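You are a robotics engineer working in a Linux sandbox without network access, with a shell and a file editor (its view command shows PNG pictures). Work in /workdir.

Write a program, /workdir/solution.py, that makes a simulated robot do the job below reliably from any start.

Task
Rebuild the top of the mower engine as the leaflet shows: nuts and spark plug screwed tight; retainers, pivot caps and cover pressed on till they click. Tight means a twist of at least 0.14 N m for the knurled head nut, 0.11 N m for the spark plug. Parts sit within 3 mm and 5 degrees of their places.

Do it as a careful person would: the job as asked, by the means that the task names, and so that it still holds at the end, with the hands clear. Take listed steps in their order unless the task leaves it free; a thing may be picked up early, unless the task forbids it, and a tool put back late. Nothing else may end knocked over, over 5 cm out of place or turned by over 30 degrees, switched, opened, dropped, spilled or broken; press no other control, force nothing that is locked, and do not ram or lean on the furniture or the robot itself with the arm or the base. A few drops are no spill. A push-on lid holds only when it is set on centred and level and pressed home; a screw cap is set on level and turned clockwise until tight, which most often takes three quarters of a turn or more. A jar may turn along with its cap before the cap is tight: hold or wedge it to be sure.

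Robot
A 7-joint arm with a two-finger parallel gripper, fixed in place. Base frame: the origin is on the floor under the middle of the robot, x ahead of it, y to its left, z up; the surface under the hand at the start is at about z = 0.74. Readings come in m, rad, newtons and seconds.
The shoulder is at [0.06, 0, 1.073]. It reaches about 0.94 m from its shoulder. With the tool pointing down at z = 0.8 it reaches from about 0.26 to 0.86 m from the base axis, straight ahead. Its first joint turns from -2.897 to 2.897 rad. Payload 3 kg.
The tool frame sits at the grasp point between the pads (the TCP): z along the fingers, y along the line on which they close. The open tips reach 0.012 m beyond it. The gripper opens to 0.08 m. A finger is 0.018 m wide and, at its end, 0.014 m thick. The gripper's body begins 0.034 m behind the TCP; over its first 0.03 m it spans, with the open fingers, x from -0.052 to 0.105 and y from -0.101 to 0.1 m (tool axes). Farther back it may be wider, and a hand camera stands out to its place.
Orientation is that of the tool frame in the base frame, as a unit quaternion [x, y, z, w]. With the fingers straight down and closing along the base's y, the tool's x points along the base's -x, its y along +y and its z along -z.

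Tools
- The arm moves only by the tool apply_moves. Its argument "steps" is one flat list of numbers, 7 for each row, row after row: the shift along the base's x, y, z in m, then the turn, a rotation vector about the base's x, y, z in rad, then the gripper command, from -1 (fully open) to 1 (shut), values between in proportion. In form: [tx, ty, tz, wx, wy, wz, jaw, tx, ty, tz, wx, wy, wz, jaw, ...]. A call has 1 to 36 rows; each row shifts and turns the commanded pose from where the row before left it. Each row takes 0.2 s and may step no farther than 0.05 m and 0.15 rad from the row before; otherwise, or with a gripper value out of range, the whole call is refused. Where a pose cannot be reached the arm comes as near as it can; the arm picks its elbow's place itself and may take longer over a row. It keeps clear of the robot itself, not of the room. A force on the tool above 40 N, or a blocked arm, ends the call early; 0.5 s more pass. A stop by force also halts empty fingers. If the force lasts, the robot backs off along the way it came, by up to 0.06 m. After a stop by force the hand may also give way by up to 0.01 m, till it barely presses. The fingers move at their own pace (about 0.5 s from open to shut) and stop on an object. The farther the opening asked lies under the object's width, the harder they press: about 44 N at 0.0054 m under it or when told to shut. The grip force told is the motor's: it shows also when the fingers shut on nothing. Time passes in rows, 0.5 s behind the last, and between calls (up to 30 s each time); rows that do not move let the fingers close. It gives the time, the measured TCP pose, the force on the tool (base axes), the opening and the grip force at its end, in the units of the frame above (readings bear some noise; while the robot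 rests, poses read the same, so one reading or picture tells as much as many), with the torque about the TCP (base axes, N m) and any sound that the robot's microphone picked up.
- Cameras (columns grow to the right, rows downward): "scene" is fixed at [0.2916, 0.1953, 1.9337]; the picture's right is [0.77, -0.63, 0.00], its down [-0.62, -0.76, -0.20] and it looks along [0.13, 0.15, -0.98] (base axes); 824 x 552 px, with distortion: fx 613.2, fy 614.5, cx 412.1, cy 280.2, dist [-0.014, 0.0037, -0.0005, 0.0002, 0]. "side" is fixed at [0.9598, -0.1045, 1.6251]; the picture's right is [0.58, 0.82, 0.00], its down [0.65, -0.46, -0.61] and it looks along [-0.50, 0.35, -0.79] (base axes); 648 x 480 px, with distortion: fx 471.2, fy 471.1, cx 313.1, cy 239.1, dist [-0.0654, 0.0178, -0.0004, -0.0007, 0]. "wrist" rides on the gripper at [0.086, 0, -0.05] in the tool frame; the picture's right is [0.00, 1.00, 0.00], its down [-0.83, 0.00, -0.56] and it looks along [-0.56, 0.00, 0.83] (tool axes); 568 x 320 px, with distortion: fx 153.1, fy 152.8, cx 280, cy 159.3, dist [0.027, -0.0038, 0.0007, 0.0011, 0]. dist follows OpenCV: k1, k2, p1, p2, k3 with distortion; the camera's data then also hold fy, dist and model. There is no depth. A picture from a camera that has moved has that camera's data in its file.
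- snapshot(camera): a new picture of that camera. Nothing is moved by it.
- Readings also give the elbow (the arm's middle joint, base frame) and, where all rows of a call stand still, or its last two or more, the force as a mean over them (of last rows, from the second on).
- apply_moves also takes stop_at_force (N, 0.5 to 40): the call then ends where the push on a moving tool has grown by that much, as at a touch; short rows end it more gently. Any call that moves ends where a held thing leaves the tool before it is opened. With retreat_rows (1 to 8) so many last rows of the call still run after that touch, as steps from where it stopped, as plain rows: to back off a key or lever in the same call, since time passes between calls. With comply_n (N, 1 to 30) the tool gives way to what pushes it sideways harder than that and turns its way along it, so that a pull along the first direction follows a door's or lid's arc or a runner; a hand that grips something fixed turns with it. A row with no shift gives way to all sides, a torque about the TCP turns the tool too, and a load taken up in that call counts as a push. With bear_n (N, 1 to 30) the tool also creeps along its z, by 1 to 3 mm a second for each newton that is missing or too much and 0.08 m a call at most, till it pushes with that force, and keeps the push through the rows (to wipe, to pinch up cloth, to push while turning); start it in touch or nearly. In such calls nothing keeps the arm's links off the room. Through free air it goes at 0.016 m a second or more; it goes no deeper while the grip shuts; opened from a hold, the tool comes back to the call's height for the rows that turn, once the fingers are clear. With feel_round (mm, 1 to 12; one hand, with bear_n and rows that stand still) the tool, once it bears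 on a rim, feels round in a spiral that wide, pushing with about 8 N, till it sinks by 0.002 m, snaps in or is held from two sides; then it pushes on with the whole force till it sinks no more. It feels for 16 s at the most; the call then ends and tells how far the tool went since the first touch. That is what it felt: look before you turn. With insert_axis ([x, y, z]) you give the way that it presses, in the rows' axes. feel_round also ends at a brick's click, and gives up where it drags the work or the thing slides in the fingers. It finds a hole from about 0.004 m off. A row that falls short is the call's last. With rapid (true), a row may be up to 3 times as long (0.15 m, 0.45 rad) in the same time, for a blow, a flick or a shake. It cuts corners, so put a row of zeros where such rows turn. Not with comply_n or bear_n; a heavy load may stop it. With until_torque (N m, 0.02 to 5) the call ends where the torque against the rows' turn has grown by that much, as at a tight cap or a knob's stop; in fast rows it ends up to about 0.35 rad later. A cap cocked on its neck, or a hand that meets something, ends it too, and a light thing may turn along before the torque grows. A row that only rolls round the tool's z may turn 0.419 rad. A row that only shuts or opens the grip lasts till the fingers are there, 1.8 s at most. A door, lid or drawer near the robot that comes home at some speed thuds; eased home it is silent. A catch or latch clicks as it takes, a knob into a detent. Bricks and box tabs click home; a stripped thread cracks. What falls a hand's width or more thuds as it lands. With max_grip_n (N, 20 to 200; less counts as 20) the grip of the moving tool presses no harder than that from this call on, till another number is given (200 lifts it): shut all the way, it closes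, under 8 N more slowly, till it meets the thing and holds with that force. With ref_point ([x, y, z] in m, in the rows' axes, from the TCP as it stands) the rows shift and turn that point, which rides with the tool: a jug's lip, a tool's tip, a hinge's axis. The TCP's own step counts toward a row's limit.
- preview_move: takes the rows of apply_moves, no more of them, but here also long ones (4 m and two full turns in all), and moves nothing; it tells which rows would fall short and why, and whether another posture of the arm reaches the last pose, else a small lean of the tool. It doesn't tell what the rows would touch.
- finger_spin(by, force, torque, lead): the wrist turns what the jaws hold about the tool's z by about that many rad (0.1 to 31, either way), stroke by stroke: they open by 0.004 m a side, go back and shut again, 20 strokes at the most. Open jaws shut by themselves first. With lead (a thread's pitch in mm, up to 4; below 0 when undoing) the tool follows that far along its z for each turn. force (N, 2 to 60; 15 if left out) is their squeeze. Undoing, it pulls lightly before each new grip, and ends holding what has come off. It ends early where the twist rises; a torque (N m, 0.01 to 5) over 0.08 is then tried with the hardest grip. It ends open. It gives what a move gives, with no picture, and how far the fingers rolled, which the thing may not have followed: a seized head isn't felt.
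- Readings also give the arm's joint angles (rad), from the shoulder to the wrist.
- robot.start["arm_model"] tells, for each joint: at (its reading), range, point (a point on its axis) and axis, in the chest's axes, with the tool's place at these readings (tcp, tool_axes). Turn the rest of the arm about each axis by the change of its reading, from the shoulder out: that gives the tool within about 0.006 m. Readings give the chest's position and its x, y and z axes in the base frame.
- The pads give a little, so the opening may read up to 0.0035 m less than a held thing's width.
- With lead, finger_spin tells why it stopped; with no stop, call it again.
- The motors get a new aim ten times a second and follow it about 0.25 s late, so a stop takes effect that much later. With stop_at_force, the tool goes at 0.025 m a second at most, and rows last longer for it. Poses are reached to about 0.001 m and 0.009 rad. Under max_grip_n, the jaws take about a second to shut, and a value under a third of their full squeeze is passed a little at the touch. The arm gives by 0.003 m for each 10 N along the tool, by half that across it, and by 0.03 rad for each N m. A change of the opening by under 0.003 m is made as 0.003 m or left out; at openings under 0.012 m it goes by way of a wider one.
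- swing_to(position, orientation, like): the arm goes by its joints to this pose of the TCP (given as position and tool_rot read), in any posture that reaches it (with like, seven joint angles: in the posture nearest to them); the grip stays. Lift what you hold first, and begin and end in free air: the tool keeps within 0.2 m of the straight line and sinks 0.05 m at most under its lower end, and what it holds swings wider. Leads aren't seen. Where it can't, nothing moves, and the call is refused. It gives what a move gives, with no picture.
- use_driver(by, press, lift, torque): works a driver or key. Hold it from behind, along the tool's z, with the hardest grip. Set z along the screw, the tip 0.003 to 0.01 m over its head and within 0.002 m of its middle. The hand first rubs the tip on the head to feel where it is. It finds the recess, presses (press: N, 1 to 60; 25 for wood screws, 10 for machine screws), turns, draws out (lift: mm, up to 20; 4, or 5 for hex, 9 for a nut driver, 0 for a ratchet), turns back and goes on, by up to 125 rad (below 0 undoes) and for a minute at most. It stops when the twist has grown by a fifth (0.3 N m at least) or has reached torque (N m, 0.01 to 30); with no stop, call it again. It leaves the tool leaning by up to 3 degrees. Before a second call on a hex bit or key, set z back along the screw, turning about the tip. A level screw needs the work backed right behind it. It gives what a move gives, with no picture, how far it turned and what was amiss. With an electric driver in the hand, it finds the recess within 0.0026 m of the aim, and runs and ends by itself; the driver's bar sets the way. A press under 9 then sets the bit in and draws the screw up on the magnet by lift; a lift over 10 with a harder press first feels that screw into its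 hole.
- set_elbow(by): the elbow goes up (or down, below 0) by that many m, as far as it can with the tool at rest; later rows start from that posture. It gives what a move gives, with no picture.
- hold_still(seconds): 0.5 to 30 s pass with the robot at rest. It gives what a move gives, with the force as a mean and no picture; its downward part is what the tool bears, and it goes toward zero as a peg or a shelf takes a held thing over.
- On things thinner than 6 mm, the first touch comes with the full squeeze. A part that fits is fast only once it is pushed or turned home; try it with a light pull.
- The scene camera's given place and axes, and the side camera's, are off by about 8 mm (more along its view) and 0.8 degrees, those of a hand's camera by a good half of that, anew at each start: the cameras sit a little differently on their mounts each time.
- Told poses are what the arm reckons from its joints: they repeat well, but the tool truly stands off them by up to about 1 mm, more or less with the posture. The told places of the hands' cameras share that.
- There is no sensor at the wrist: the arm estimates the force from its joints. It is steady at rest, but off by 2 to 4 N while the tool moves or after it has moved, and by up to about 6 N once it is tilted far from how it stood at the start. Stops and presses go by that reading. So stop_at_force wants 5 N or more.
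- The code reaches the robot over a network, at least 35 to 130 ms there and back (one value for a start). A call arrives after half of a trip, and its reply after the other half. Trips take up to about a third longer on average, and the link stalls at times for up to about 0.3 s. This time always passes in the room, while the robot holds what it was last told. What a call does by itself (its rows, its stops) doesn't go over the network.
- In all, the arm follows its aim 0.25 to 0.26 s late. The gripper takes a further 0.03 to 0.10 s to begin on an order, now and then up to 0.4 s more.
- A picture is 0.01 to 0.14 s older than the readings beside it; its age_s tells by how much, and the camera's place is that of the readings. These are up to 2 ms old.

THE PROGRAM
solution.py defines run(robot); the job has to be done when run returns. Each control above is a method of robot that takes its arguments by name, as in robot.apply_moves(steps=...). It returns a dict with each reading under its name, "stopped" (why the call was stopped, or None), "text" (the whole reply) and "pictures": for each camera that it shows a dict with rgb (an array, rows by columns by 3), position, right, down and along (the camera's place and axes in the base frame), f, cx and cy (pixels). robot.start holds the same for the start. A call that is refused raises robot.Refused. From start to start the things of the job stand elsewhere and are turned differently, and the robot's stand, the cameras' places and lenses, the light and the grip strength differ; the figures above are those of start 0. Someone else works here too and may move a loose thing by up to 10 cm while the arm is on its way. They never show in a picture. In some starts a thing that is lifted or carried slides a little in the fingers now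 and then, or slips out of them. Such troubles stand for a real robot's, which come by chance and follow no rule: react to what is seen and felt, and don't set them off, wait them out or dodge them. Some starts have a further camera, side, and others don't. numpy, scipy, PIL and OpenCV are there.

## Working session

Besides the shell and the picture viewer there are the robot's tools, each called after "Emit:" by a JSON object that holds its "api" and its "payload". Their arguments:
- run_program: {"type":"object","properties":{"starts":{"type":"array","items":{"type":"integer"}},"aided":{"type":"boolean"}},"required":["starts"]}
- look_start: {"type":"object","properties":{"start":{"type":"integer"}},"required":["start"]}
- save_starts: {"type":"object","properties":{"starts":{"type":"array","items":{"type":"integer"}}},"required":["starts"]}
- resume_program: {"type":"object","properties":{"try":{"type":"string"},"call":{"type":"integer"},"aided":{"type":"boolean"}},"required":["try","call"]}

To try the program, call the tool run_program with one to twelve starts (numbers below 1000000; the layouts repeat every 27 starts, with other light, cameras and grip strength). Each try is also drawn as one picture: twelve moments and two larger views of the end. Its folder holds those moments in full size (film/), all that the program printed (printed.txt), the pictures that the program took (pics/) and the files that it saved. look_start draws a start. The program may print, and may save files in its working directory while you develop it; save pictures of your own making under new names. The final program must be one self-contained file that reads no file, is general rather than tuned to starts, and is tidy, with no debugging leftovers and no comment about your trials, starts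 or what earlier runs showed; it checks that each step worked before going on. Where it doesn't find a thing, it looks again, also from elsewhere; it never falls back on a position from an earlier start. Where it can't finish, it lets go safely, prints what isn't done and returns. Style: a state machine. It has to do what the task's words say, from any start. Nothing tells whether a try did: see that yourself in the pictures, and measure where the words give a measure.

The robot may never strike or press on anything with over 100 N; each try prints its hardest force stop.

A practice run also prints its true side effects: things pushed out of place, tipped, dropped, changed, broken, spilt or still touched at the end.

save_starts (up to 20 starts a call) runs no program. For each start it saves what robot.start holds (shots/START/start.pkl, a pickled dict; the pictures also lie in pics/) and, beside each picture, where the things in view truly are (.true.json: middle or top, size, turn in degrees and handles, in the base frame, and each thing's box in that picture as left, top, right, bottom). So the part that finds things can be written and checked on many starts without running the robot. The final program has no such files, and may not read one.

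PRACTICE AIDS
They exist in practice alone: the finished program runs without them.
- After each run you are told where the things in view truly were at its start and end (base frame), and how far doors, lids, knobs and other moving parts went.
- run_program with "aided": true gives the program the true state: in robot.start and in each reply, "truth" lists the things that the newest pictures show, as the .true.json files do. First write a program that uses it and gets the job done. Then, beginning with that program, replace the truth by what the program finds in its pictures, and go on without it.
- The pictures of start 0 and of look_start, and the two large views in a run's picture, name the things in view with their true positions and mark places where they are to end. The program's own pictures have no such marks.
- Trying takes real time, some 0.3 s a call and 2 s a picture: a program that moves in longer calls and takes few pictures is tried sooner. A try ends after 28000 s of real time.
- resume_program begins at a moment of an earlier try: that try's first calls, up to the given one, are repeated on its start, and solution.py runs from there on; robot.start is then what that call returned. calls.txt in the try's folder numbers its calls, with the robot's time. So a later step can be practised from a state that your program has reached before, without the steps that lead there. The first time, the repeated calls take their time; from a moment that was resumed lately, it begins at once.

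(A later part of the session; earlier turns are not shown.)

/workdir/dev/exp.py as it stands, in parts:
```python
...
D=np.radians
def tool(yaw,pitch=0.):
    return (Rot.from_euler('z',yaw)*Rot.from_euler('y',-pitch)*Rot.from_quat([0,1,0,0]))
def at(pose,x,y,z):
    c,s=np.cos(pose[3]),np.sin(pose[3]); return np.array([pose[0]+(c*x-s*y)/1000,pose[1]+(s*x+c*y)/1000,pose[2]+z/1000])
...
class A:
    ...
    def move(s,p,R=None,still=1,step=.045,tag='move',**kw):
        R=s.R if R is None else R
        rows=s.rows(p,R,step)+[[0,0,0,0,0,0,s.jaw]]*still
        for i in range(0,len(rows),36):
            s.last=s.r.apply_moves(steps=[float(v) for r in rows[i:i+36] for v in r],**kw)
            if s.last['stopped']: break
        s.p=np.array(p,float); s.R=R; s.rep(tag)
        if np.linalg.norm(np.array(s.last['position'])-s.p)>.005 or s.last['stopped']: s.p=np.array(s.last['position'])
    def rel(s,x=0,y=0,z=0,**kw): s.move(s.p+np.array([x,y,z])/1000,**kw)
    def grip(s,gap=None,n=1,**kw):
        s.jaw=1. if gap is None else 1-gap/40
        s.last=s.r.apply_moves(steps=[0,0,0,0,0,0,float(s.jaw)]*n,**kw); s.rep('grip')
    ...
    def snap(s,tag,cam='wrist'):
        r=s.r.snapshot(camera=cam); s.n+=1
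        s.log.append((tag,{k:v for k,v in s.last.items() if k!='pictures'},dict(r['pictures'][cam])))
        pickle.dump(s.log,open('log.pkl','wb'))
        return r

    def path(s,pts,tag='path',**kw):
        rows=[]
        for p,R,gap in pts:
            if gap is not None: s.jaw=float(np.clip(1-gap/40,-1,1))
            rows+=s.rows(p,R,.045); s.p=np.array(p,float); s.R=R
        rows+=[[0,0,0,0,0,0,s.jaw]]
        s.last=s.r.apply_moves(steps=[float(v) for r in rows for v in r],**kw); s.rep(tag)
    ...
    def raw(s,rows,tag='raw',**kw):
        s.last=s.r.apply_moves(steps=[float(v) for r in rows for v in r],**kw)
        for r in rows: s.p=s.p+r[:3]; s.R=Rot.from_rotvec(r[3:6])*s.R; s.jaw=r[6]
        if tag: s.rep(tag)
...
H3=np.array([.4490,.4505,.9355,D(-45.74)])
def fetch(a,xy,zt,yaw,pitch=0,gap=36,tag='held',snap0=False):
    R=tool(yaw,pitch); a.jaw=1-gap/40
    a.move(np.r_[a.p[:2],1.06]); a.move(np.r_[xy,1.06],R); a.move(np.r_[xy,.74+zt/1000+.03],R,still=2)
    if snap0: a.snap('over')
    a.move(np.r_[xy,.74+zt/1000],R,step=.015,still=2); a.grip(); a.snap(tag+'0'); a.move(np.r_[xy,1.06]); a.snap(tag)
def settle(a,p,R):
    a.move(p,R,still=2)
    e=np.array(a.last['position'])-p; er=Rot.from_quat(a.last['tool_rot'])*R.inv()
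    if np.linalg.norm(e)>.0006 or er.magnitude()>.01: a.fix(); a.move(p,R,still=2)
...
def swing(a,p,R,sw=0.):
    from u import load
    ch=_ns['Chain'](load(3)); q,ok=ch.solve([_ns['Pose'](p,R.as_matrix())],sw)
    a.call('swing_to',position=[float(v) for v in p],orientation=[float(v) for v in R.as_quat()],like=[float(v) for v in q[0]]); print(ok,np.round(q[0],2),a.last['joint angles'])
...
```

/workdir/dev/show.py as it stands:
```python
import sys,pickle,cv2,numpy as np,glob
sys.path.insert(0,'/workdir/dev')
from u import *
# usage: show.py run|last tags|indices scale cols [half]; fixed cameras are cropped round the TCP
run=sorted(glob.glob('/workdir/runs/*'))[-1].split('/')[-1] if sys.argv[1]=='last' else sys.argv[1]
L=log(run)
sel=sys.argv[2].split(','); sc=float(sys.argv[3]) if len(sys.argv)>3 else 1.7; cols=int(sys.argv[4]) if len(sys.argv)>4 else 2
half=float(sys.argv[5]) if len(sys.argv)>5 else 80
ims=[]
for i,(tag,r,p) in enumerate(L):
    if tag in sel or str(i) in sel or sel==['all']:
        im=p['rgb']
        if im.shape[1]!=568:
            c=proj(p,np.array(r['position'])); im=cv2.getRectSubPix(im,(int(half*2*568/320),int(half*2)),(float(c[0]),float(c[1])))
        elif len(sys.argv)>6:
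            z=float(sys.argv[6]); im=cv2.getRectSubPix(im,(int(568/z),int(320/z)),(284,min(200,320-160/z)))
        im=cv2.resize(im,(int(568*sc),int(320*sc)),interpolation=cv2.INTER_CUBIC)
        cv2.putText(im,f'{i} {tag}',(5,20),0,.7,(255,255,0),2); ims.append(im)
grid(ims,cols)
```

View /workdir/tmp/a.png

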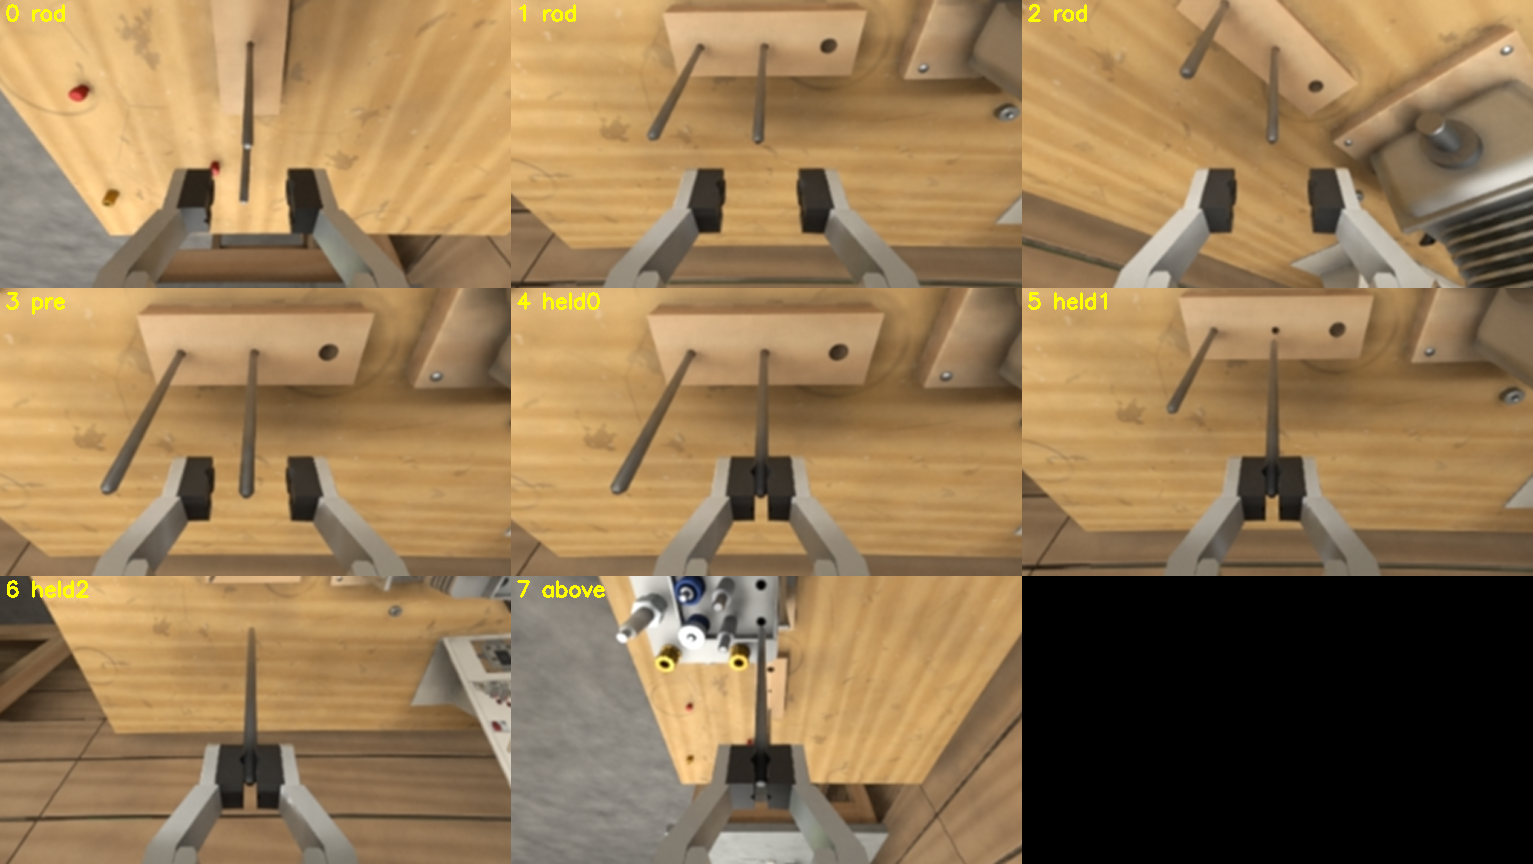

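```bash
cd /workdir; tail -1 runs/030_start3/calls.txt; cat > solution.py <<'E'
import sys; sys.path.insert(0,'/workdir/dev')
from exp import *
def run(robot):
    a=A(robot); R=tool(H3[3]); settle(a,at(H3,16,54,124+5),R)
    a.move(at(H3,16,54,124-8),R,step=.004,stop_at_force=6); a.snap('in')
    a.move(at(H3,16,54,75),R,step=.006,stop_at_force=6); a.snap('in')
    a.grip(12); a.snap('let'); a.move(at(H3,16,54,125),R); a.snap('after')
    xy=np.array([.407,.706]); a.grip(30)
    for yaw in (1,46,91):
        R=tool(D(yaw)); swing(a,np.r_[xy,1.06],R); a.move(np.r_[xy,.79],R,still=2); a.snap('rocker')
        if yaw<90: a.move(np.r_[xy,1.06],R)
    a.move(np.r_[xy,.74+.014],R,step=.01,still=2); a.grip(); a.snap('held0'); a.move(np.r_[xy,1.07],R); a.snap('held')
    R=tool(H3[3]+D(90)); a.move(at(H3,16,27,130),R); settle(a,at(H3,16,27,14+52),R); a.snap('above')
E
```

```text
459 846.0 s snapshot
```

Emit:
{"api": "resume_program", "payload": {"try": "030_start3", "call": 459}}

```text
start 3: the program crashed; ended at 855 s after 11 calls; force stops 0; side effects: none; picture: runs/031_start3/film.png
truly, at the start (base frame, m): copper head gasket middle [0.325, 0.631, 0.755], turned -38.0 degrees; cylinder head middle [0.169, 0.53, 0.78], turned 110.0 degrees; push rod middle [0.677, 0.316, 0.808], turned -46.0 degrees; valve spring middle [0.6, 0.103, 0.75], turned 57.0 degrees; rocker arm middle [0.244, 0.834, 0.745], turned 172.0 degrees; push rod middle [0.712, 0.277, 0.808], turned -46.0 degrees; valve spring middle [0.673, 0.481, 0.75], turned -108.0 degrees; rocker arm middle [0.407, 0.706, 0.745], turned 1.0 degrees; knurled head nut middle [0.539, 0.266, 0.749], turned -26.0 degrees; knurled head nut middle [0.514, 0.223, 0.749], turned 132.0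 degrees; knurled head nut middle [0.703, -0.018, 0.749], turned 86.0 degrees; knurled head nut middle [0.553, 0.21, 0.749], turned 41.0 degrees; spark plug middle [0.45, 0.205, 0.75], turned -124.0 degrees; spring retainer middle [0.557, 0.576, 0.744], turned 118.0 degrees; spring retainer middle [0.755, 0.442, 0.744], turned 97.0 degrees; red pivot cap middle [0.589, 0.148, 0.748], turned 51.0 degrees
truly, at the end (base frame, m): copper head gasket middle [0.457, 0.458, 0.901], turned -45.0 degrees; cylinder head middle [0.458, 0.457, 0.942], turned -46.0 degrees; push rod middle [0.501, 0.478, 0.903], turned -136.0 degrees; valve spring middle [0.462, 0.438, 0.945], turned 138.0 degrees; rocker arm middle [0.244, 0.834, 0.745], turned 172.0 degrees; push rod middle [0.712, 0.277, 0.808], turned -46.0 degrees; valve spring middle [0.44, 0.463, 0.945], turned -160.0 degrees; rocker arm middle [0.407, 0.706, 0.745], turned 1.0 degrees; knurled head nut middle [0.393, 0.461, 0.944], turned 59.0 degrees; knurled head nut middle [0.508, 0.44, 0.944], turned 81.0 degrees; knurled head nut middle [0.703, -0.018, 0.749], turned 86.0 degrees; knurled head nut middle [0.461, 0.393, 0.944], turned 127.0 degrees; spark plug middle [0.426, 0.427, 0.958], turned 137.0 degrees; spring retainer middle [0.557, 0.576, 0.744], turned 118.0 degrees; spring retainer middle [0.461, 0.439, 0.96], turned 92.0 degrees; red pivot cap middle [0.589, 0.148, 0.748], turned 51.0 degrees
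1 move [0.4991, 0.4767, 1.0644] [ 0.3 -0.  -0.1] [-3  3  4] F [0.0, 1.5, 1.9] T [-0.05, 0.05, -0.04] gap 0.0048 43.1 t 847.1  
2 move [0.499, 0.4767, 1.0514] [ 0.2 -0.  -0.1] [-1  3  4] F [0.5, 0.9, 2.8] T [0.03, 0.23, 0.05] gap 0.0048 43.1 t 848.8  
4 move [0.4985, 0.4767, 1.0099] [-0.3 -0.  -0.6] [-3  3  4] F [-0.2, 1.4, 1.4] T [-0.14, -0.03, 0.14] gap 0.0048 43.3 t 851.4  
6 grip [0.4985, 0.4767, 1.01] [-0.3 -0.  -0.5] [-3  3  4] F [-0.5, 1.3, 1.7] T [-0.12, -0.02, 0.13] gap 0.0118 0.1 t 852.4  
8 move [0.4986, 0.4768, 1.0603] [-0.2  0.1 -0.2] [-3  3  4] F [0.4, 0.9, 0.9] T [-0.1, 0.25, -0.11] gap 0.0118 0.0 t 853.6  
10 grip [0.4986, 0.4768, 1.0603] [-0.2  0.1 -0.2] [-3  3  4] F [0.3, 0.8, 0.9] T [-0.1, 0.25, -0.11] gap 0.0298 0.0 t 854.6  
Traceback (most recent call last):
  File "solution.py", line 10, in run
    R=tool(D(yaw)); swing(a,np.r_[xy,1.06],R); a.move(np.r_[xy,.79],R,still=2); a.snap('rocker')
                    ~~~~~^^^^^^^^^^^^^^^^^^^^
  File "/workdir/dev/exp.py", line 83, in swing
    a.call('swing_to',position=[float(v) for v in p],orientation=[float(v) for v in R.as_quat()],like=[float(v) for v in q[0]]); print(ok,np.round(q[0],2),a.last['joint angles'])
    ~~~~~~^^^^^^^^^^^^^^^^^^^^^^^^^^^^^^^^^^^^^^^^^^^^^^^^^^^^^^^^^^^^^^^^^^^^^^^^^^^^^^^^^^^^^^^^^^^^^^^^^^^^^^^^^^^^^^^^^^^^^
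  File "/workdir/dev/exp.py", line 41, in call
    s.last=getattr(s.r,name)(**kw); s.rep(name); s.p=np.array(s.last['position'])
           ~~~~~~~~~~~~~~~~~^^^^^^
Refused: it found no way there; nothing moved
```

```bash
cd /workdir; python dev/show.py last all 0.9 3 80 2.2; head -8 runs/031*/printed.txt | cut -c1-220
```

```text
1 move [0.4991, 0.4767, 1.0644] [ 0.3 -0.  -0.1] [-3  3  4] F [0.0, 1.5, 1.9] T [-0.05, 0.05, -0.04] gap 0.0048 43.1 t 847.1  
2 move [0.499, 0.4767, 1.0514] [ 0.2 -0.  -0.1] [-1  3  4] F [0.5, 0.9, 2.8] T [0.03, 0.23, 0.05] gap 0.0048 43.1 t 848.8  
4 move [0.4985, 0.4767, 1.0099] [-0.3 -0.  -0.6] [-3  3  4] F [-0.2, 1.4, 1.4] T [-0.14, -0.03, 0.14] gap 0.0048 43.3 t 851.4  
6 grip [0.4985, 0.4767, 1.01] [-0.3 -0.  -0.5] [-3  3  4] F [-0.5, 1.3, 1.7] T [-0.12, -0.02, 0.13] gap 0.0118 0.1 t 852.4  
8 move [0.4986, 0.4768, 1.0603] [-0.2  0.1 -0.2] [-3  3  4] F [0.4, 0.9, 0.9] T [-0.1, 0.25, -0.11] gap 0.0118 0.0 t 853.6  
10 grip [0.4986, 0.4768, 1.0603] [-0.2  0.1 -0.2] [-3  3  4] F [0.3, 0.8, 0.9] T [-0.1, 0.25, -0.11] gap 0.0298 0.0 t 854.6  
Traceback (most recent call last):
```

View /workdir/tmp/a.png

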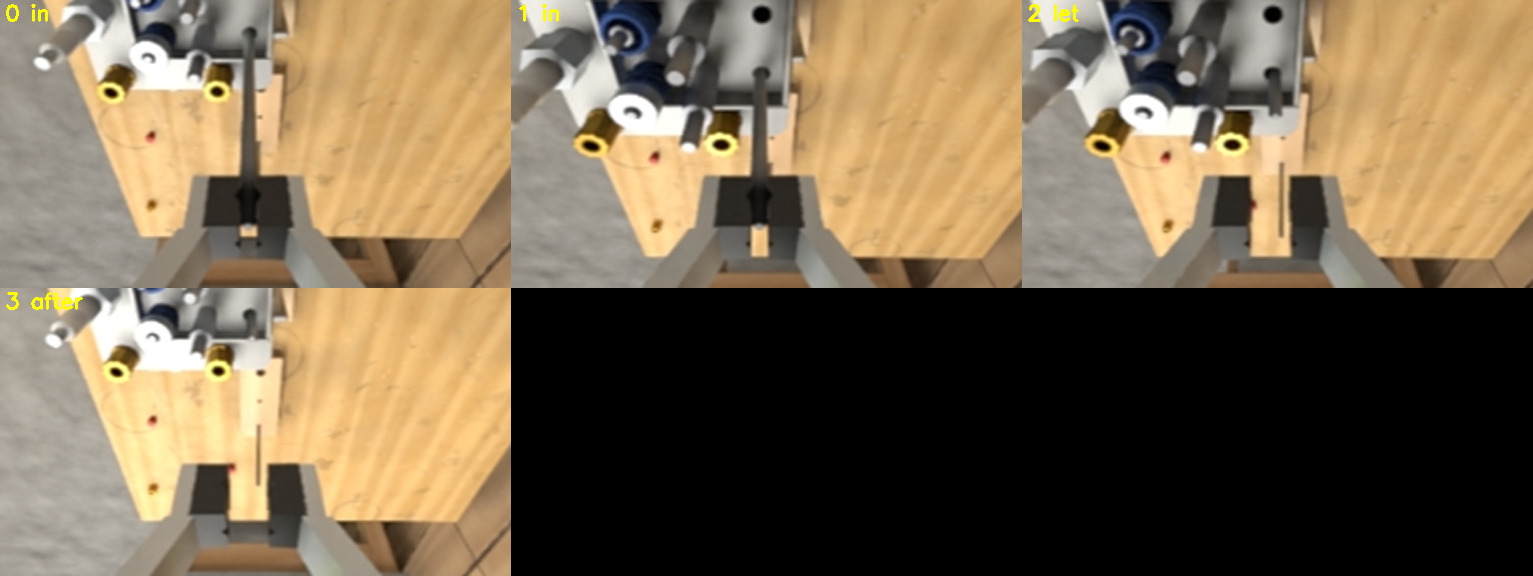

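```bash
cd /workdir; tail -1 runs/031_start3/calls.txt; cat > solution.py <<'E'
import sys; sys.path.insert(0,'/workdir/dev')
from exp import *
def run(robot):
    a=A(robot); a.jaw=1-30/40
    xy=np.array([.407,.706]); R=tool(D(91)); swing(a,np.r_[.37,.62,1.06],R); a.move(np.r_[.37,.64,.95]); a.move(np.r_[xy,.88])
    for yaw in (60,91):
        R=tool(D(yaw)); a.move(np.r_[xy,.79],R,still=2); a.snap('rocker')
    a.move(np.r_[xy,.74+.014],R,step=.01,still=2); a.snap('pre'); a.grip(); a.snap('held0'); a.move(np.r_[xy,.88],R); a.move(np.r_[.37,.62,1.06]); a.snap('held')
    R=tool(H3[3]+D(90)); swing(a,at(H3,16,27,130),R); settle(a,at(H3,16,27,14+52),R); a.snap('above')
    for k in range(8):
        a.move(at(H3,16,27,14+46-k*2.5),R,step=.005,still=2,tag='z%.1f'%(46-k*2.5))
        if a.last['ft_force'][2]>7: break
    a.snap('down'); a.grip(19.5); a.rel(z=50); a.snap('after')
E
```

```text
469 854.6 s apply_moves
```

Emit:
{"api": "resume_program", "payload": {"try": "031_start3", "call": 469}}

```text
start 3: the program ran to its end; ended at 886 s after 29 calls; force stops 0; side effects: none; picture: runs/032_start3/film.png
truly, at the start (base frame, m): copper head gasket middle [0.325, 0.631, 0.755], turned -38.0 degrees; cylinder head middle [0.169, 0.53, 0.78], turned 110.0 degrees; push rod middle [0.677, 0.316, 0.808], turned -46.0 degrees; valve spring middle [0.6, 0.103, 0.75], turned 57.0 degrees; rocker arm middle [0.244, 0.834, 0.745], turned 172.0 degrees; push rod middle [0.712, 0.277, 0.808], turned -46.0 degrees; valve spring middle [0.673, 0.481, 0.75], turned -108.0 degrees; rocker arm middle [0.407, 0.706, 0.745], turned 1.0 degrees; knurled head nut middle [0.539, 0.266, 0.749], turned -26.0 degrees; knurled head nut middle [0.514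, 0.223, 0.749], turned 132.0 degrees; knurled head nut middle [0.703, -0.018, 0.749], turned 86.0 degrees; knurled head nut middle [0.553, 0.21, 0.749], turned 41.0 degrees; spark plug middle [0.45, 0.205, 0.75], turned -124.0 degrees; spring retainer middle [0.557, 0.576, 0.744], turned 118.0 degrees; spring retainer middle [0.755, 0.442, 0.744], turned 97.0 degrees; red pivot cap middle [0.589, 0.148, 0.748], turned 51.0 degrees
truly, at the end (base frame, m): copper head gasket middle [0.457, 0.458, 0.901], turned -45.0 degrees; cylinder head middle [0.458, 0.457, 0.942], turned -46.0 degrees; push rod middle [0.501, 0.478, 0.903], turned -136.0 degrees; valve spring middle [0.462, 0.438, 0.945], turned 138.0 degrees; rocker arm middle [0.244, 0.834, 0.745], turned 172.0 degrees; push rod middle [0.712, 0.277, 0.808], turned -46.0 degrees; valve spring middle [0.44, 0.463, 0.945], turned -160.0 degrees; rocker arm middle [0.481, 0.459, 0.971], turned -46.0 degrees; knurled head nut middle [0.393, 0.461, 0.944], turned 59.0 degrees; knurled head nut middle [0.508, 0.44, 0.944], turned 81.0 degrees; knurled head nut middle [0.703, -0.018, 0.749], turned 86.0 degrees; knurled head nut middle [0.461, 0.393, 0.944], turned 127.0 degrees; spark plug middle [0.426, 0.427, 0.958], turned 137.0 degrees; spring retainer middle [0.557, 0.576, 0.744], turned 118.0 degrees; spring retainer middle [0.461, 0.439, 0.96], turned 92.0 degrees; red pivot cap middle [0.589, 0.148, 0.748], turned 51.0 degrees
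 0.8801] [-0.5 -0.6  0.1] [-1  1  0] F [0.8, 1.9, 0.7] T [-0.25, 0.1, 0.0] gap 0.0298 0.0 t 860.9  
4 move [0.4067, 0.7059, 0.79] [-0.3 -0.1  0. ] [ 0  4 -3] F [1.4, 0.8, 0.4] T [-0.04, 0.13, -0.1] gap 0.0298 0.1 t 862.6  
6 move [0.4065, 0.7062, 0.7903] [-0.5  0.2  0.3] [-4  1 -6] F [0.7, 1.7, 1.1] T [-0.16, 0.12, -0.02] gap 0.0298 0.0 t 864.5  
8 move [0.4063, 0.7055, 0.7548] [-0.7 -0.5  0.8] [-4  1 -6] F [0.7, 1.6, 1.2] T [-0.14, 0.09, 0.1] gap 0.0298 0.1 t 866.3  
10 grip [0.4063, 0.7054, 0.7547] [-0.7 -0.6  0.7] [-4  1  2] F [0.5, 1.4, 1.8] T [-0.13, 0.05, 0.09] gap 0.0152 43.1 t 867.4  
12 move [0.4063, 0.7057, 0.8807] [-0.7 -0.3  0.7] [-4  1  2] F [-0.1, 2.1, 0.8] T [-0.19, 0.14, -0.01] gap 0.0152 42.9 t 868.8  
13 move [0.3698, 0.6196, 1.0599] [-0.2 -0.4 -0.1] [-4  1  2] F [1.0, 1.5, 0.8] T [-0.15, 0.02, -0.08] gap 0.0152 43.1 t 870.6  
15 swing_to [0.4793, 0.4579, 1.0655] [ 109.3 -162.1    5.5] [   0   -3 -819] F [-0.4, 2.1, 1.3] T [-0.23, 0.09, 0.02] gap 0.0152 42.9 t 872.2  
[ True] [ 0.83  0.22 -0.    1.79  0.    1.13  0.06] [0.819, 0.223, 0.014, 1.791, -0.007, 1.126, 0.063]
16 move [0.4793, 0.4576, 1.0015] [-0.2 -0.3  0. ] [-1 -3 -2] F [0.8, 2.6, 0.8] T [-0.27, 0.12, 0.05] gap 0.0152 42.6 t 873.6  
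18 z46.0 [0.4793, 0.4577, 0.9956] [-0.2 -0.2  0.1] [-1 -3 -2] F [0.1, 1.8, 1.6] T [-0.19, 0.15, 0.03] gap 0.0152 42.8 t 875.2  
19 z43.5 [0.4794, 0.4577, 0.9929] [-0.1 -0.2 -0.1] [-1 -3 -2] F [0.3, 2.3, 1.7] T [-0.22, 0.2, -0.03] gap 0.0152 43.3 t 876.4  
20 z41.0 [0.4794, 0.4581, 0.9905] [-0.1  0.2  0. ] [-1 -3 -2] F [-0.1, 2.4, 1.6] T [-0.25, 0.14, -0.03] gap 0.0152 43.0 t 877.7  
21 z38.5 [0.4796, 0.458, 0.9881] [0.1 0.1 0.1] [-1 -3 -2] F [0.1, 2.1, 2.2] T [-0.19, 0.16, 0.03] gap 0.0152 42.7 t 878.8  
22 z36.0 [0.4795, 0.4581, 0.9854] [-0.   0.2 -0.1] [-1 -3 -2] F [-0.3, 2.1, 1.0] T [-0.17, 0.06, 0.01] gap 0.0152 43.0 t 880.0  
23 z33.5 [0.4796, 0.4581, 0.9828] [ 0.1  0.2 -0.2] [-1 -3 -2] F [0.5, 1.8, 1.1] T [-0.13, 0.16, 0.0] gap 0.0152 42.9 t 881.1  
24 z31.0 [0.4798, 0.4582, 0.9808] [0.3 0.3 0.3] [-1 -3 -2] F [0.3, 1.5, 0.9] T [-0.17, 0.16, 0.06] gap 0.0152 42.8 t 882.3  
25 z28.5 [0.4799, 0.4583, 0.9806] [0.4 0.4 2.6] [-1 -3 -2] F [-0.3, 1.0, 4.4] T [-0.18, 0.15, 0.07] gap 0.0152 42.9 t 883.5  
27 grip [0.4798, 0.458, 0.9777] [ 0.3  0.1 -0.3] [-1 -3 -2] F [-0.1, 1.6, 1.1] T [-0.19, 0.07, 0.03] gap 0.0192 0.1 t 884.5  
28 move [0.4795, 0.4582, 1.0279] [-0.   0.3 -0.1] [-1 -3 -2] F [1.0, 0.7, 0.2] T [0.01, 0.05, -0.04] gap 0.0192 0.0 t 885.6
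```

```bash
cd /workdir; python dev/show.py last all 0.9 3 80 2.2
```

```text
(no output)
```

View /workdir/tmp/a.png

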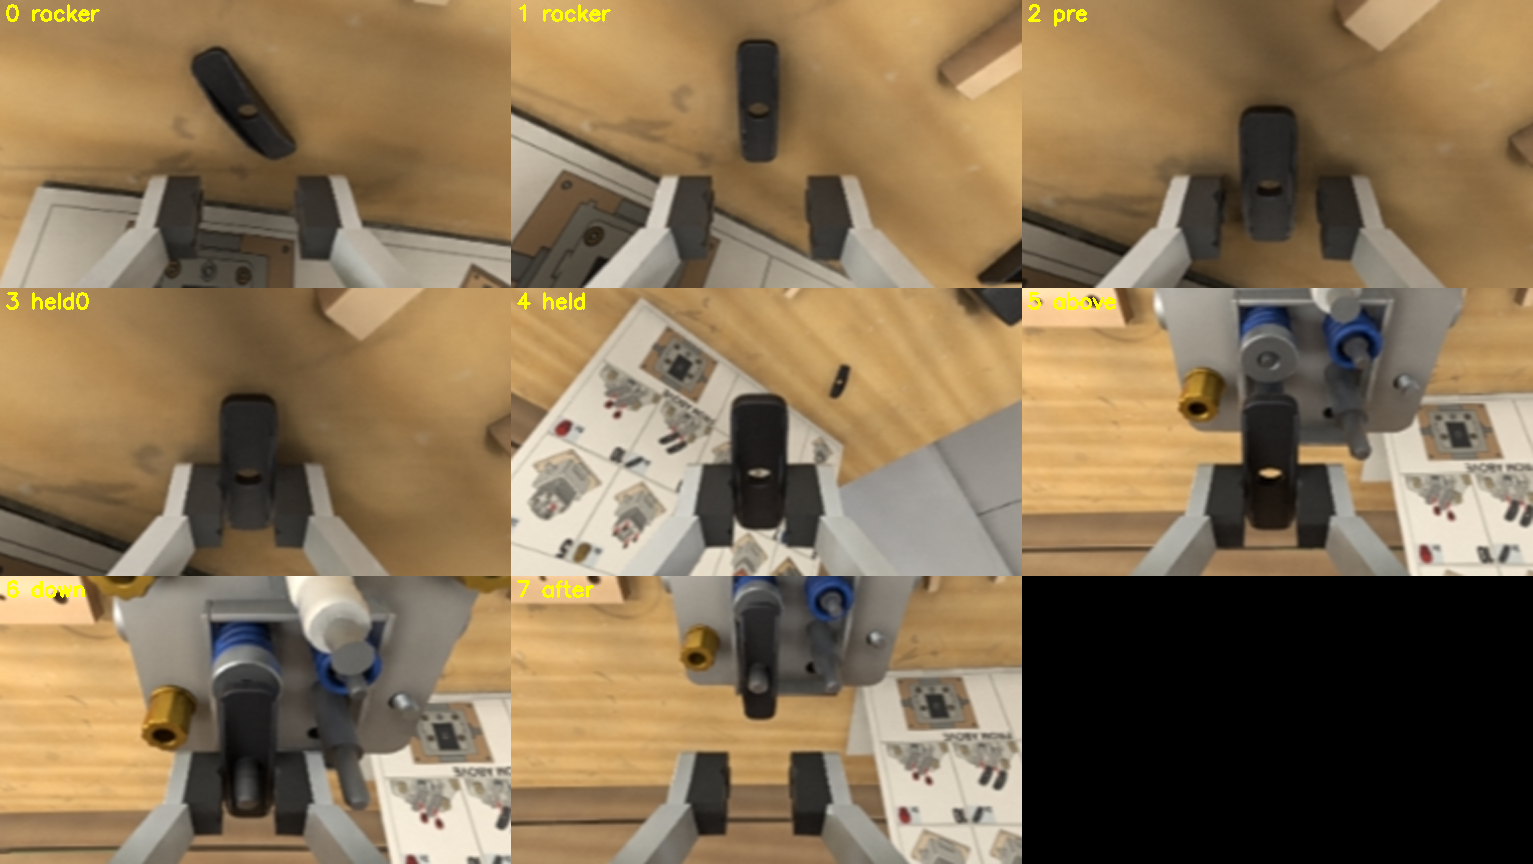

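```bash
cd /workdir; tail -1 runs/032_start3/calls.txt; cat > solution.py <<'E'
import sys; sys.path.insert(0,'/workdir/dev')
from exp import *
def run(robot):
    a=A(robot); a.jaw=1-30/40; a.rel(z=40)
    xy=(.589,.148); swing(a,np.r_[xy,1.06],tool(D(15)))
    fetch(a,xy,12+5,D(15),gap=28,snap0=True)
    R=tool(H3[3]+D(0))
    a.move(at(H3,16,27,130),R); settle(a,at(H3,16,27,17+50),R); a.snap('above')
    for z in (46,43,40,38,36,34,32,30,28,26,24,22):
        a.raw([[0,0,at(H3,0,0,17+z)[2]-a.p[2],0,0,0,1],[0,0,0,0,0,0,1],[0,0,0,0,0,0,1]],None)
        L=a.last; print(z,round((L['position'][2]-H3[2])*1000-17,1),L['ft_force'],L.get('heard'))
        if L['ft_force'][2]>25 or L.get('heard'): break
    a.snap('down'); a.raw([[0,0,L['position'][2]-a.p[2],0,0,0,1],[0,0,0,0,0,0,1]]); a.grip(20); a.rel(z=60); a.snap('after')
    R=tool(COV[3]+D(90)); a.grip(80); swing(a,at(COV,0,0,330),R); a.move(at(COV,0,0,110),still=2); a.snap('cover')
    a.move(at(COV,0,0,55-5),step=.02,still=2,stop_at_force=8); a.snap('pre'); a.grip(); a.snap('held0'); a.move(at(COV,0,0,350)); a.snap('held')
    R=tool(H3[3]+D(90)); swing(a,at(H3,0,26.75,50+100),R); settle(a,at(H3,0,26.75,50+62),R); a.snap('above')
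E
```

```text
498 885.7 s snapshot
```

Emit:
{"api": "resume_program", "payload": {"try": "032_start3", "call": 498}}

```text
start 3: the program ran to its end; ended at 937 s after 45 calls; force stops 0; side effects: eng cover is still touched; picture: runs/033_start3/film.png
truly, at the start (base frame, m): copper head gasket middle [0.325, 0.631, 0.755], turned -38.0 degrees; cylinder head middle [0.169, 0.53, 0.78], turned 110.0 degrees; push rod middle [0.677, 0.316, 0.808], turned -46.0 degrees; valve spring middle [0.6, 0.103, 0.75], turned 57.0 degrees; rocker arm middle [0.244, 0.834, 0.745], turned 172.0 degrees; push rod middle [0.712, 0.277, 0.808], turned -46.0 degrees; valve spring middle [0.673, 0.481, 0.75], turned -108.0 degrees; rocker arm middle [0.407, 0.706, 0.745], turned 1.0 degrees; knurled head nut middle [0.539, 0.266, 0.749], turned -26.0 degrees; knurled head nut middle [0.514, 0.223, 0.749], turned 132.0 degrees; knurled head nut middle [0.703, -0.018, 0.749], turned 86.0 degrees; knurled head nut middle [0.553, 0.21, 0.749], turned 41.0 degrees; spark plug middle [0.45, 0.205, 0.75], turned -124.0 degrees; spring retainer middle [0.557, 0.576, 0.744], turned 118.0 degrees; spring retainer middle [0.755, 0.442, 0.744], turned 97.0 degrees; red pivot cap middle [0.589, 0.148, 0.748], turned 51.0 degrees
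truly, at the end (base frame, m): copper head gasket middle [0.457, 0.458, 0.901], turned -45.0 degrees; cylinder head middle [0.458, 0.457, 0.942], turned -46.0 degrees; push rod middle [0.501, 0.478, 0.903], turned -136.0 degrees; valve spring middle [0.462, 0.438, 0.945], turned 138.0 degrees; rocker arm middle [0.244, 0.834, 0.745], turned 172.0 degrees; push rod middle [0.712, 0.277, 0.808], turned -46.0 degrees; valve spring middle [0.44, 0.463, 0.945], turned -160.0 degrees; rocker arm middle [0.481, 0.459, 0.971], turned -46.0 degrees; knurled head nut middle [0.393, 0.461, 0.944], turned 59.0 degrees; knurled head nut middle [0.508, 0.44, 0.944], turned 81.0 degrees; knurled head nut middle [0.703, -0.018, 0.749], turned 86.0 degrees; knurled head nut middle [0.461, 0.393, 0.944], turned 127.0 degrees; spark plug middle [0.426, 0.427, 0.958], turned 137.0 degrees; spring retainer middle [0.557, 0.576, 0.744], turned 118.0 degrees; spring retainer middle [0.461, 0.439, 0.96], turned 92.0 degrees; red pivot cap middle [0.481, 0.458, 0.979], turned -10.0 degrees
move [0.5887, 0.1485, 1.0597] [-0.3  0.5 -0.3] [-1 -4 -1] F [0.9, 1.1, 0.7] T [-0.02, 0.23, -0.04] gap 0.0138 42.3 t 897.8  
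12 move [0.4797, 0.4576, 1.0652] [ 0.2 -0.3 -0.3] [-3 -1  4] F [-0.6, 0.9, 0.9] T [-0.1, 0.14, -0.16] gap 0.0138 42.8 t 901.0  
13 move [0.4792, 0.4584, 1.0026] [-0.3  0.5  0.1] [-4  0 -1] F [-0.1, 1.9, 0.8] T [-0.14, 0.16, 0.12] gap 0.0138 42.7 t 903.1  
14 move [0.4794, 0.4579, 1.0022] [-0.1  0.  -0.3] [ 7 -5 -1] F [0.2, 1.2, 0.9] T [-0.1, 0.14, 0.04] gap 0.0138 42.9 t 904.2  
46 45.8 [0.3, 1.1, 2.1] None
43 42.4 [0.9, 0.9, 2.7] None
40 40.0 [0.0, 1.0, 1.9] None
38 38.0 [0.5, 1.2, 1.6] None
36 36.1 [-0.1, 1.7, 1.6] None
34 35.1 [0.1, 1.7, 4.7] None
32 35.1 [-1.0, 0.8, 8.0] None
30 35.1 [-1.7, -0.2, 11.5] None
28 35.0 [-2.7, -1.1, 15.2] None
26 35.0 [-0.8, 0.4, 18.3] None
24 35.0 [-4.1, -2.3, 22.2] None
22 34.9 [-2.3, -1.3, 25.4] None
17 raw [0.4799, 0.4576, 0.9876] [ 0.4 -0.3  0.2] [ 7 -5 -1] F [-0.2, 2.1, 4.5] T [-0.21, 0.01, 0.09] gap 0.0138 43.1 t 919.3  
18 grip [0.4798, 0.4576, 0.9876] [ 0.3 -0.3  0.2] [ 7 -5 -1] F [-0.2, 2.3, 4.4] T [-0.25, 0.07, 0.11] gap 0.0198 0.5 t 920.2  
19 move [0.4794, 0.4575, 1.0467] [-0.1 -0.4 -0.7] [ 6 -2 -1] F [-0.1, 1.6, 1.2] T [-0.15, 0.04, -0.11] gap 0.0198 0.1 t 921.4  
21 grip [0.4794, 0.4575, 1.0467] [-0.1 -0.4 -0.7] [ 6 -2 -1] F [0.0, 1.6, 1.2] T [-0.14, 0.06, -0.11] gap 0.0798 0.1 t 922.6  
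22 swing_to [0.0761, 0.6502, 1.0704] [-403.4  192.3   23. ] [   2   -1 1702] F [0.7, 1.1, 1.9] T [-0.03, 0.16, -0.14] gap 0.0798 0.1 t 924.9  
[ True] [ 1.55  0.31 -0.    1.65  0.    1.18  0.64] [1.566, 0.312, -0.023, 1.651, 0.01, 1.176, 0.635]
23 move [0.0773, 0.6502, 0.8494] [ 0.8  0.1 -0.6] [-3  1 -2] F [0.5, 1.6, 2.1] T [-0.27, 0.13, 0.03] gap 0.0798 0.0 t 926.8  
25 move [0.0769, 0.6501, 0.7897] [ 0.4  0.  -0.3] [-1  2 -2] F [0.5, 2.4, 2.4] T [-0.3, 0.17, 0.05] gap 0.0798 0.0 t 930.3  
27 grip [0.0769, 0.6501, 0.7899] [ 0.4  0.  -0.1] [-3  1 -2] F [0.7, 2.0, 2.3] T [-0.26, 0.2, 0.07] gap 0.0668 42.7 t 931.8  
29 move [0.077, 0.6501, 1.0898] [ 0.5  0.  -0.2] [-3  1 -2] F [1.5, 1.7, 0.5] T [-0.25, 0.22, 0.07] gap 0.0668 43.1 t 934.0  
31 swing_to [0.4689, 0.469, 1.0854] [ 392.4 -181.1   -4.6] [  -3    1 -133] F [0.7, 1.9, 0.9] T [-0.23, 0.03, -0.07] gap 0.0668 42.4 t 936.1  
[ True] [ 0.85  0.21 -0.    1.75  0.    1.18  0.08] [0.862, 0.216, -0.009, 1.749, 0.003, 1.178, 0.08]
32 move [0.4677, 0.4693, 1.0477] [-0.5  0.1  0.2] [ 2  1 -2] F [0.8, 1.6, -0.1] T [-0.17, 0.2, 0.03] gap 0.0668 43.1 t 937.2
```

```bash
cd /workdir; python dev/show.py last all 0.9 3 80 1.6; grep -v swing runs/033*/printed.txt | cut -c1-150 | sed -n 5,24p
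```

```text
5 move [0.5891, 0.1486, 0.7866] [ 0.1  0.6 -0.4] [-1 -4 -1] F [0.8, 2.0, 1.0] T [-0.24, 0.13, 0.12] gap 0.0272 0.2 t 892.8  
7 move [0.5888, 0.1487, 0.7561] [-0.2  0.7 -0.9] [-1 -4 -1] F [0.4, 1.1, 1.1] T [-0.02, 0.02, 0.04] gap 0.0272 0.0 t 894.4  
8 grip [0.5888, 0.1487, 0.7562] [-0.2  0.7 -0.8] [-1 -4 -1] F [0.3, 1.1, 1.0] T [-0.01, 0.02, 0.04] gap 0.0138 43.1 t 895.6  
10 move [0.5887, 0.1485, 1.0597] [-0.3  0.5 -0.3] [-1 -4 -1] F [0.9, 1.1, 0.7] T [-0.02, 0.23, -0.04] gap 0.0138 42.3 t 897.8  
12 move [0.4797, 0.4576, 1.0652] [ 0.2 -0.3 -0.3] [-3 -1  4] F [-0.6, 0.9, 0.9] T [-0.1, 0.14, -0.16] gap 0.0138 42.8 t 901.0  
13 move [0.4792, 0.4584, 1.0026] [-0.3  0.5  0.1] [-4  0 -1] F [-0.1, 1.9, 0.8] T [-0.14, 0.16, 0.12] gap 0.0138 42.7 t 903.1  
14 move [0.4794, 0.4579, 1.0022] [-0.1  0.  -0.3] [ 7 -5 -1] F [0.2, 1.2, 0.9] T [-0.1, 0.14, 0.04] gap 0.0138 42.9 t 904.2  
46 45.8 [0.3, 1.1, 2.1] None
43 42.4 [0.9, 0.9, 2.7] None
40 40.0 [0.0, 1.0, 1.9] None
38 38.0 [0.5, 1.2, 1.6] None
36 36.1 [-0.1, 1.7, 1.6] None
34 35.1 [0.1, 1.7, 4.7] None
32 35.1 [-1.0, 0.8, 8.0] None
30 35.1 [-1.7, -0.2, 11.5] None
28 35.0 [-2.7, -1.1, 15.2] None
26 35.0 [-0.8, 0.4, 18.3] None
24 35.0 [-4.1, -2.3, 22.2] None
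22 34.9 [-2.3, -1.3, 25.4] None
17 raw [0.4799, 0.4576, 0.9876] [ 0.4 -0.3  0.2] [ 7 -5 -1] F [-0.2, 2.1, 4.5] T [-0.21, 0.01, 0.09] gap 0.0138 43.1 t 919.3  
```

View /workdir/tmp/a.png

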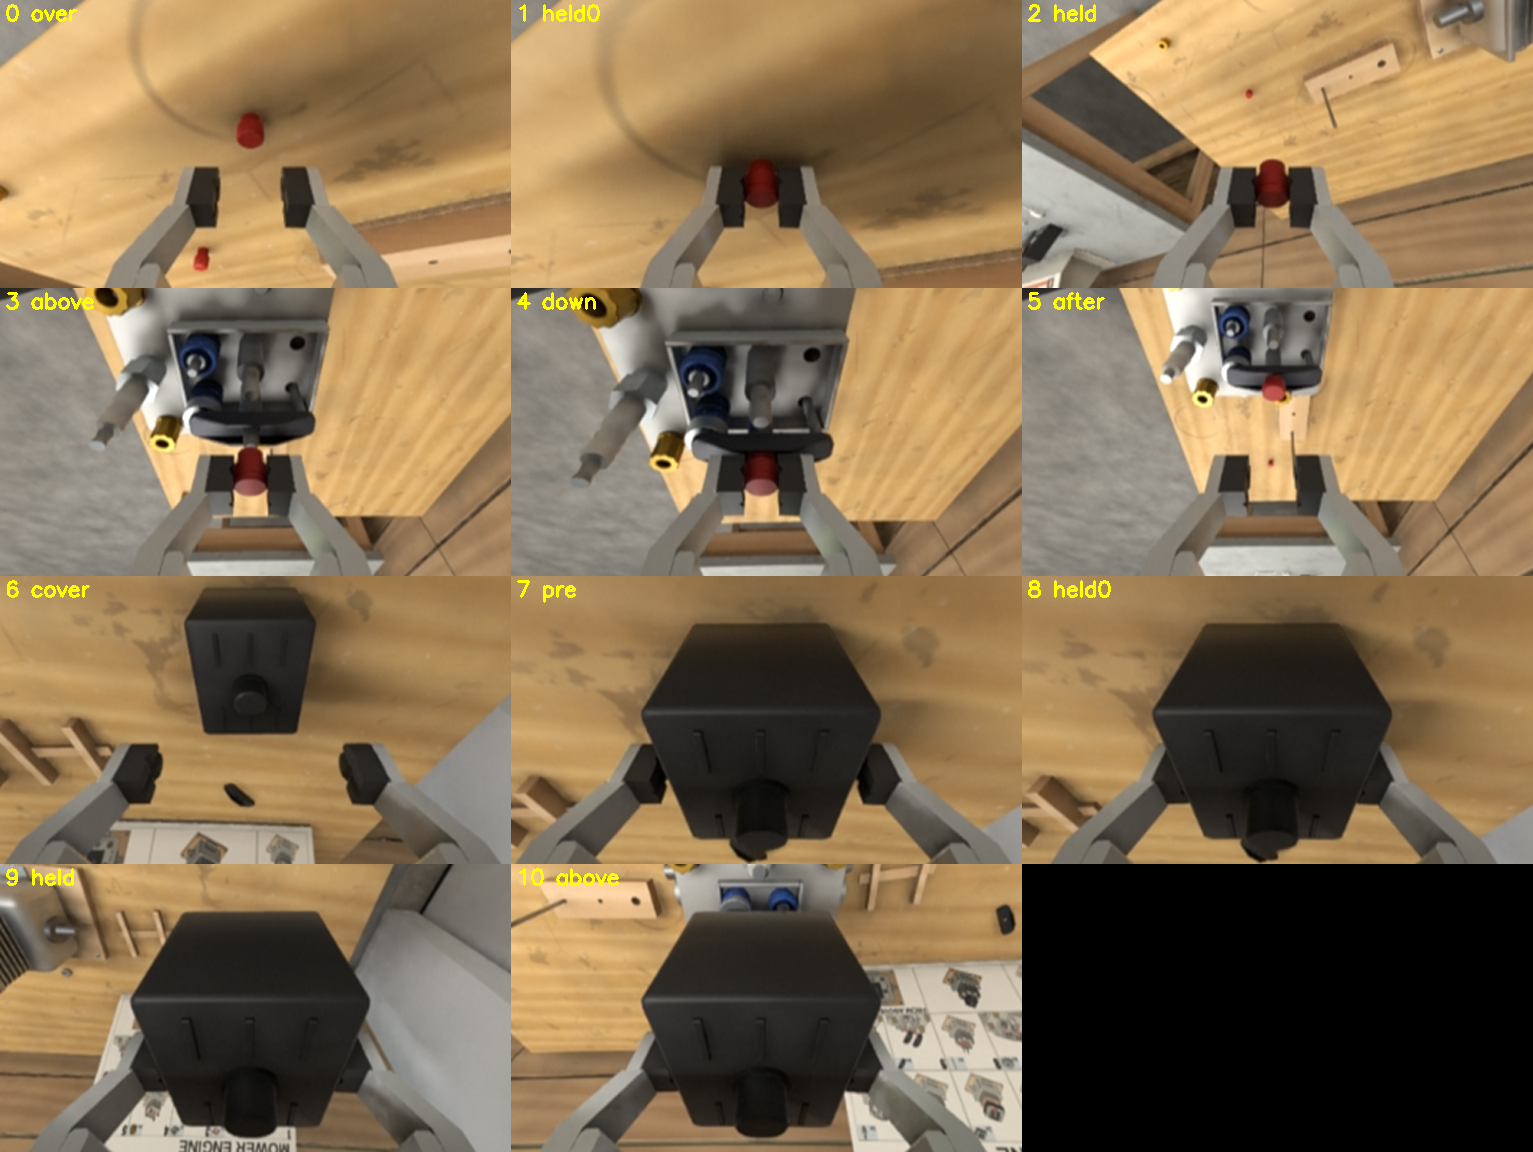

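```bash
cd /workdir; tail -1 runs/033_start3/calls.txt; grep -n "92[0-2]\.[0-9] s" runs/033_start3/calls.txt; cat > solution.py <<'E'
import sys; sys.path.insert(0,'/workdir/dev')
from exp import *
def run(robot):
    a=A(robot); R=tool(H3[3]+D(90)); settle(a,at(H3,0,26.75,50+58),R)
    for z in (50,40,30,20,12,9,7,5,3,1,-1,-3,-5,-7,-9,-11,-13,-15):
        a.raw([[0,0,at(H3,0,0,50+z)[2]-a.p[2],0,0,0,1],[0,0,0,0,0,0,1],[0,0,0,0,0,0,1]],None)
        L=a.last; print(z,round((L['position'][2]-H3[2])*1000-50,1),L['ft_force'],L.get('heard'))
        if L['ft_force'][2]>30 or L.get('heard'): break
    a.snap('down'); a.raw([[0,0,L['position'][2]-a.p[2],0,0,0,1],[0,0,0,0,0,0,1]]); a.raw([[0,0,.004,0,0,0,1],[0,0,0,0,0,0,1],[0,0,0,0,0,0,1]]); a.grip(80); a.rel(z=60); a.snap('after')
E
```

```text
543 937.3 s snapshot
528:528 920.2 s apply_moves
529:529 921.4 s apply_moves
530:530 921.5 s snapshot
531:531 922.6 s apply_moves
```

Emit:
{"api": "resume_program", "payload": {"try": "033_start3", "call": 543}}

```text
start 3: the program ran to its end; ended at 960 s after 22 calls; force stops 0; side effects: none; picture: runs/034_start3/film.png
truly, at the start (base frame, m): copper head gasket middle [0.325, 0.631, 0.755], turned -38.0 degrees; cylinder head middle [0.169, 0.53, 0.78], turned 110.0 degrees; push rod middle [0.677, 0.316, 0.808], turned -46.0 degrees; valve spring middle [0.6, 0.103, 0.75], turned 57.0 degrees; rocker arm middle [0.244, 0.834, 0.745], turned 172.0 degrees; push rod middle [0.712, 0.277, 0.808], turned -46.0 degrees; valve spring middle [0.673, 0.481, 0.75], turned -108.0 degrees; rocker arm middle [0.407, 0.706, 0.745], turned 1.0 degrees; knurled head nut middle [0.539, 0.266, 0.749], turned -26.0 degrees; knurled head nut middle [0.514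, 0.223, 0.749], turned 132.0 degrees; knurled head nut middle [0.703, -0.018, 0.749], turned 86.0 degrees; knurled head nut middle [0.553, 0.21, 0.749], turned 41.0 degrees; spark plug middle [0.45, 0.205, 0.75], turned -124.0 degrees; spring retainer middle [0.557, 0.576, 0.744], turned 118.0 degrees; spring retainer middle [0.755, 0.442, 0.744], turned 97.0 degrees; red pivot cap middle [0.589, 0.148, 0.748], turned 51.0 degrees
truly, at the end (base frame, m): copper head gasket middle [0.457, 0.458, 0.901], turned -45.0 degrees; cylinder head middle [0.458, 0.457, 0.942], turned -46.0 degrees; push rod middle [0.501, 0.478, 0.903], turned -136.0 degrees; valve spring middle [0.462, 0.438, 0.945], turned 138.0 degrees; rocker arm middle [0.244, 0.834, 0.745], turned 172.0 degrees; push rod middle [0.712, 0.277, 0.808], turned -46.0 degrees; valve spring middle [0.44, 0.463, 0.945], turned -160.0 degrees; rocker arm middle [0.481, 0.459, 0.971], turned -46.0 degrees; knurled head nut middle [0.393, 0.461, 0.944], turned 59.0 degrees; knurled head nut middle [0.508, 0.44, 0.944], turned 81.0 degrees; knurled head nut middle [0.703, -0.018, 0.749], turned 86.0 degrees; knurled head nut middle [0.461, 0.393, 0.944], turned 127.0 degrees; spark plug middle [0.426, 0.427, 0.958], turned 137.0 degrees; spring retainer middle [0.557, 0.576, 0.744], turned 118.0 degrees; spring retainer middle [0.461, 0.439, 0.96], turned 92.0 degrees; red pivot cap middle [0.481, 0.458, 0.979], turned -10.0 degrees
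1 move [0.468, 0.4696, 1.0432] [-0.2  0.4 -0.3] [-1  2 -2] F [1.3, 1.7, 1.4] T [-0.19, 0.24, 0.01] gap 0.0668 42.5 t 938.5  
50 50.0 [0.4, 1.0, 0.7] None
40 40.0 [-0.5, 1.6, 1.2] None
30 30.2 [-0.4, 1.1, 0.0] None
20 19.8 [0.1, 2.0, -0.1] None
12 12.1 [0.0, 1.2, 0.7] None
9 10.5 [1.1, 1.7, 2.3] None
7 10.4 [-0.8, 0.0, 8.0] None
5 10.3 [-2.2, -1.4, 11.5] None
3 10.1 [-0.4, 0.0, 14.2] None
1 10.0 [0.1, 0.9, 15.8] None
-1 10.0 [-1.7, 1.4, 20.6] None
-3 9.9 [-2.9, 0.8, 24.0] None
-5 9.6 [-3.9, 0.0, 27.2] None
-7 9.5 [-4.5, -0.3, 28.7] None
-9 8.6 [-8.3, -2.8, 31.8] None
3 raw [0.4682, 0.4691, 0.9938] [ 0.  -0.1 -0.3] [0 0 1] F [-0.2, 2.2, -0.7] T [-0.28, 0.2, 0.03] gap 0.067 43.4 t 957.0  
4 raw [0.4682, 0.469, 0.9982] [ 0.  -0.2  0.1] [0 0 3] F [-0.4, 1.8, -0.2] T [-0.37, 0.11, -0.01] gap 0.067 43.1 t 958.2  
5 grip [0.4682, 0.469, 0.9983] [ 0.  -0.2  0.2] [0 0 3] F [-0.4, 1.8, 0.7] T [-0.36, 0.12, -0.02] gap 0.08 0.0 t 959.2  
6 move [0.4675, 0.4688, 1.0582] [-0.7 -0.4  0.1] [0 0 3] F [0.7, 1.8, 1.5] T [-0.09, 0.24, -0.01] gap 0.08 0.1 t 960.3
```

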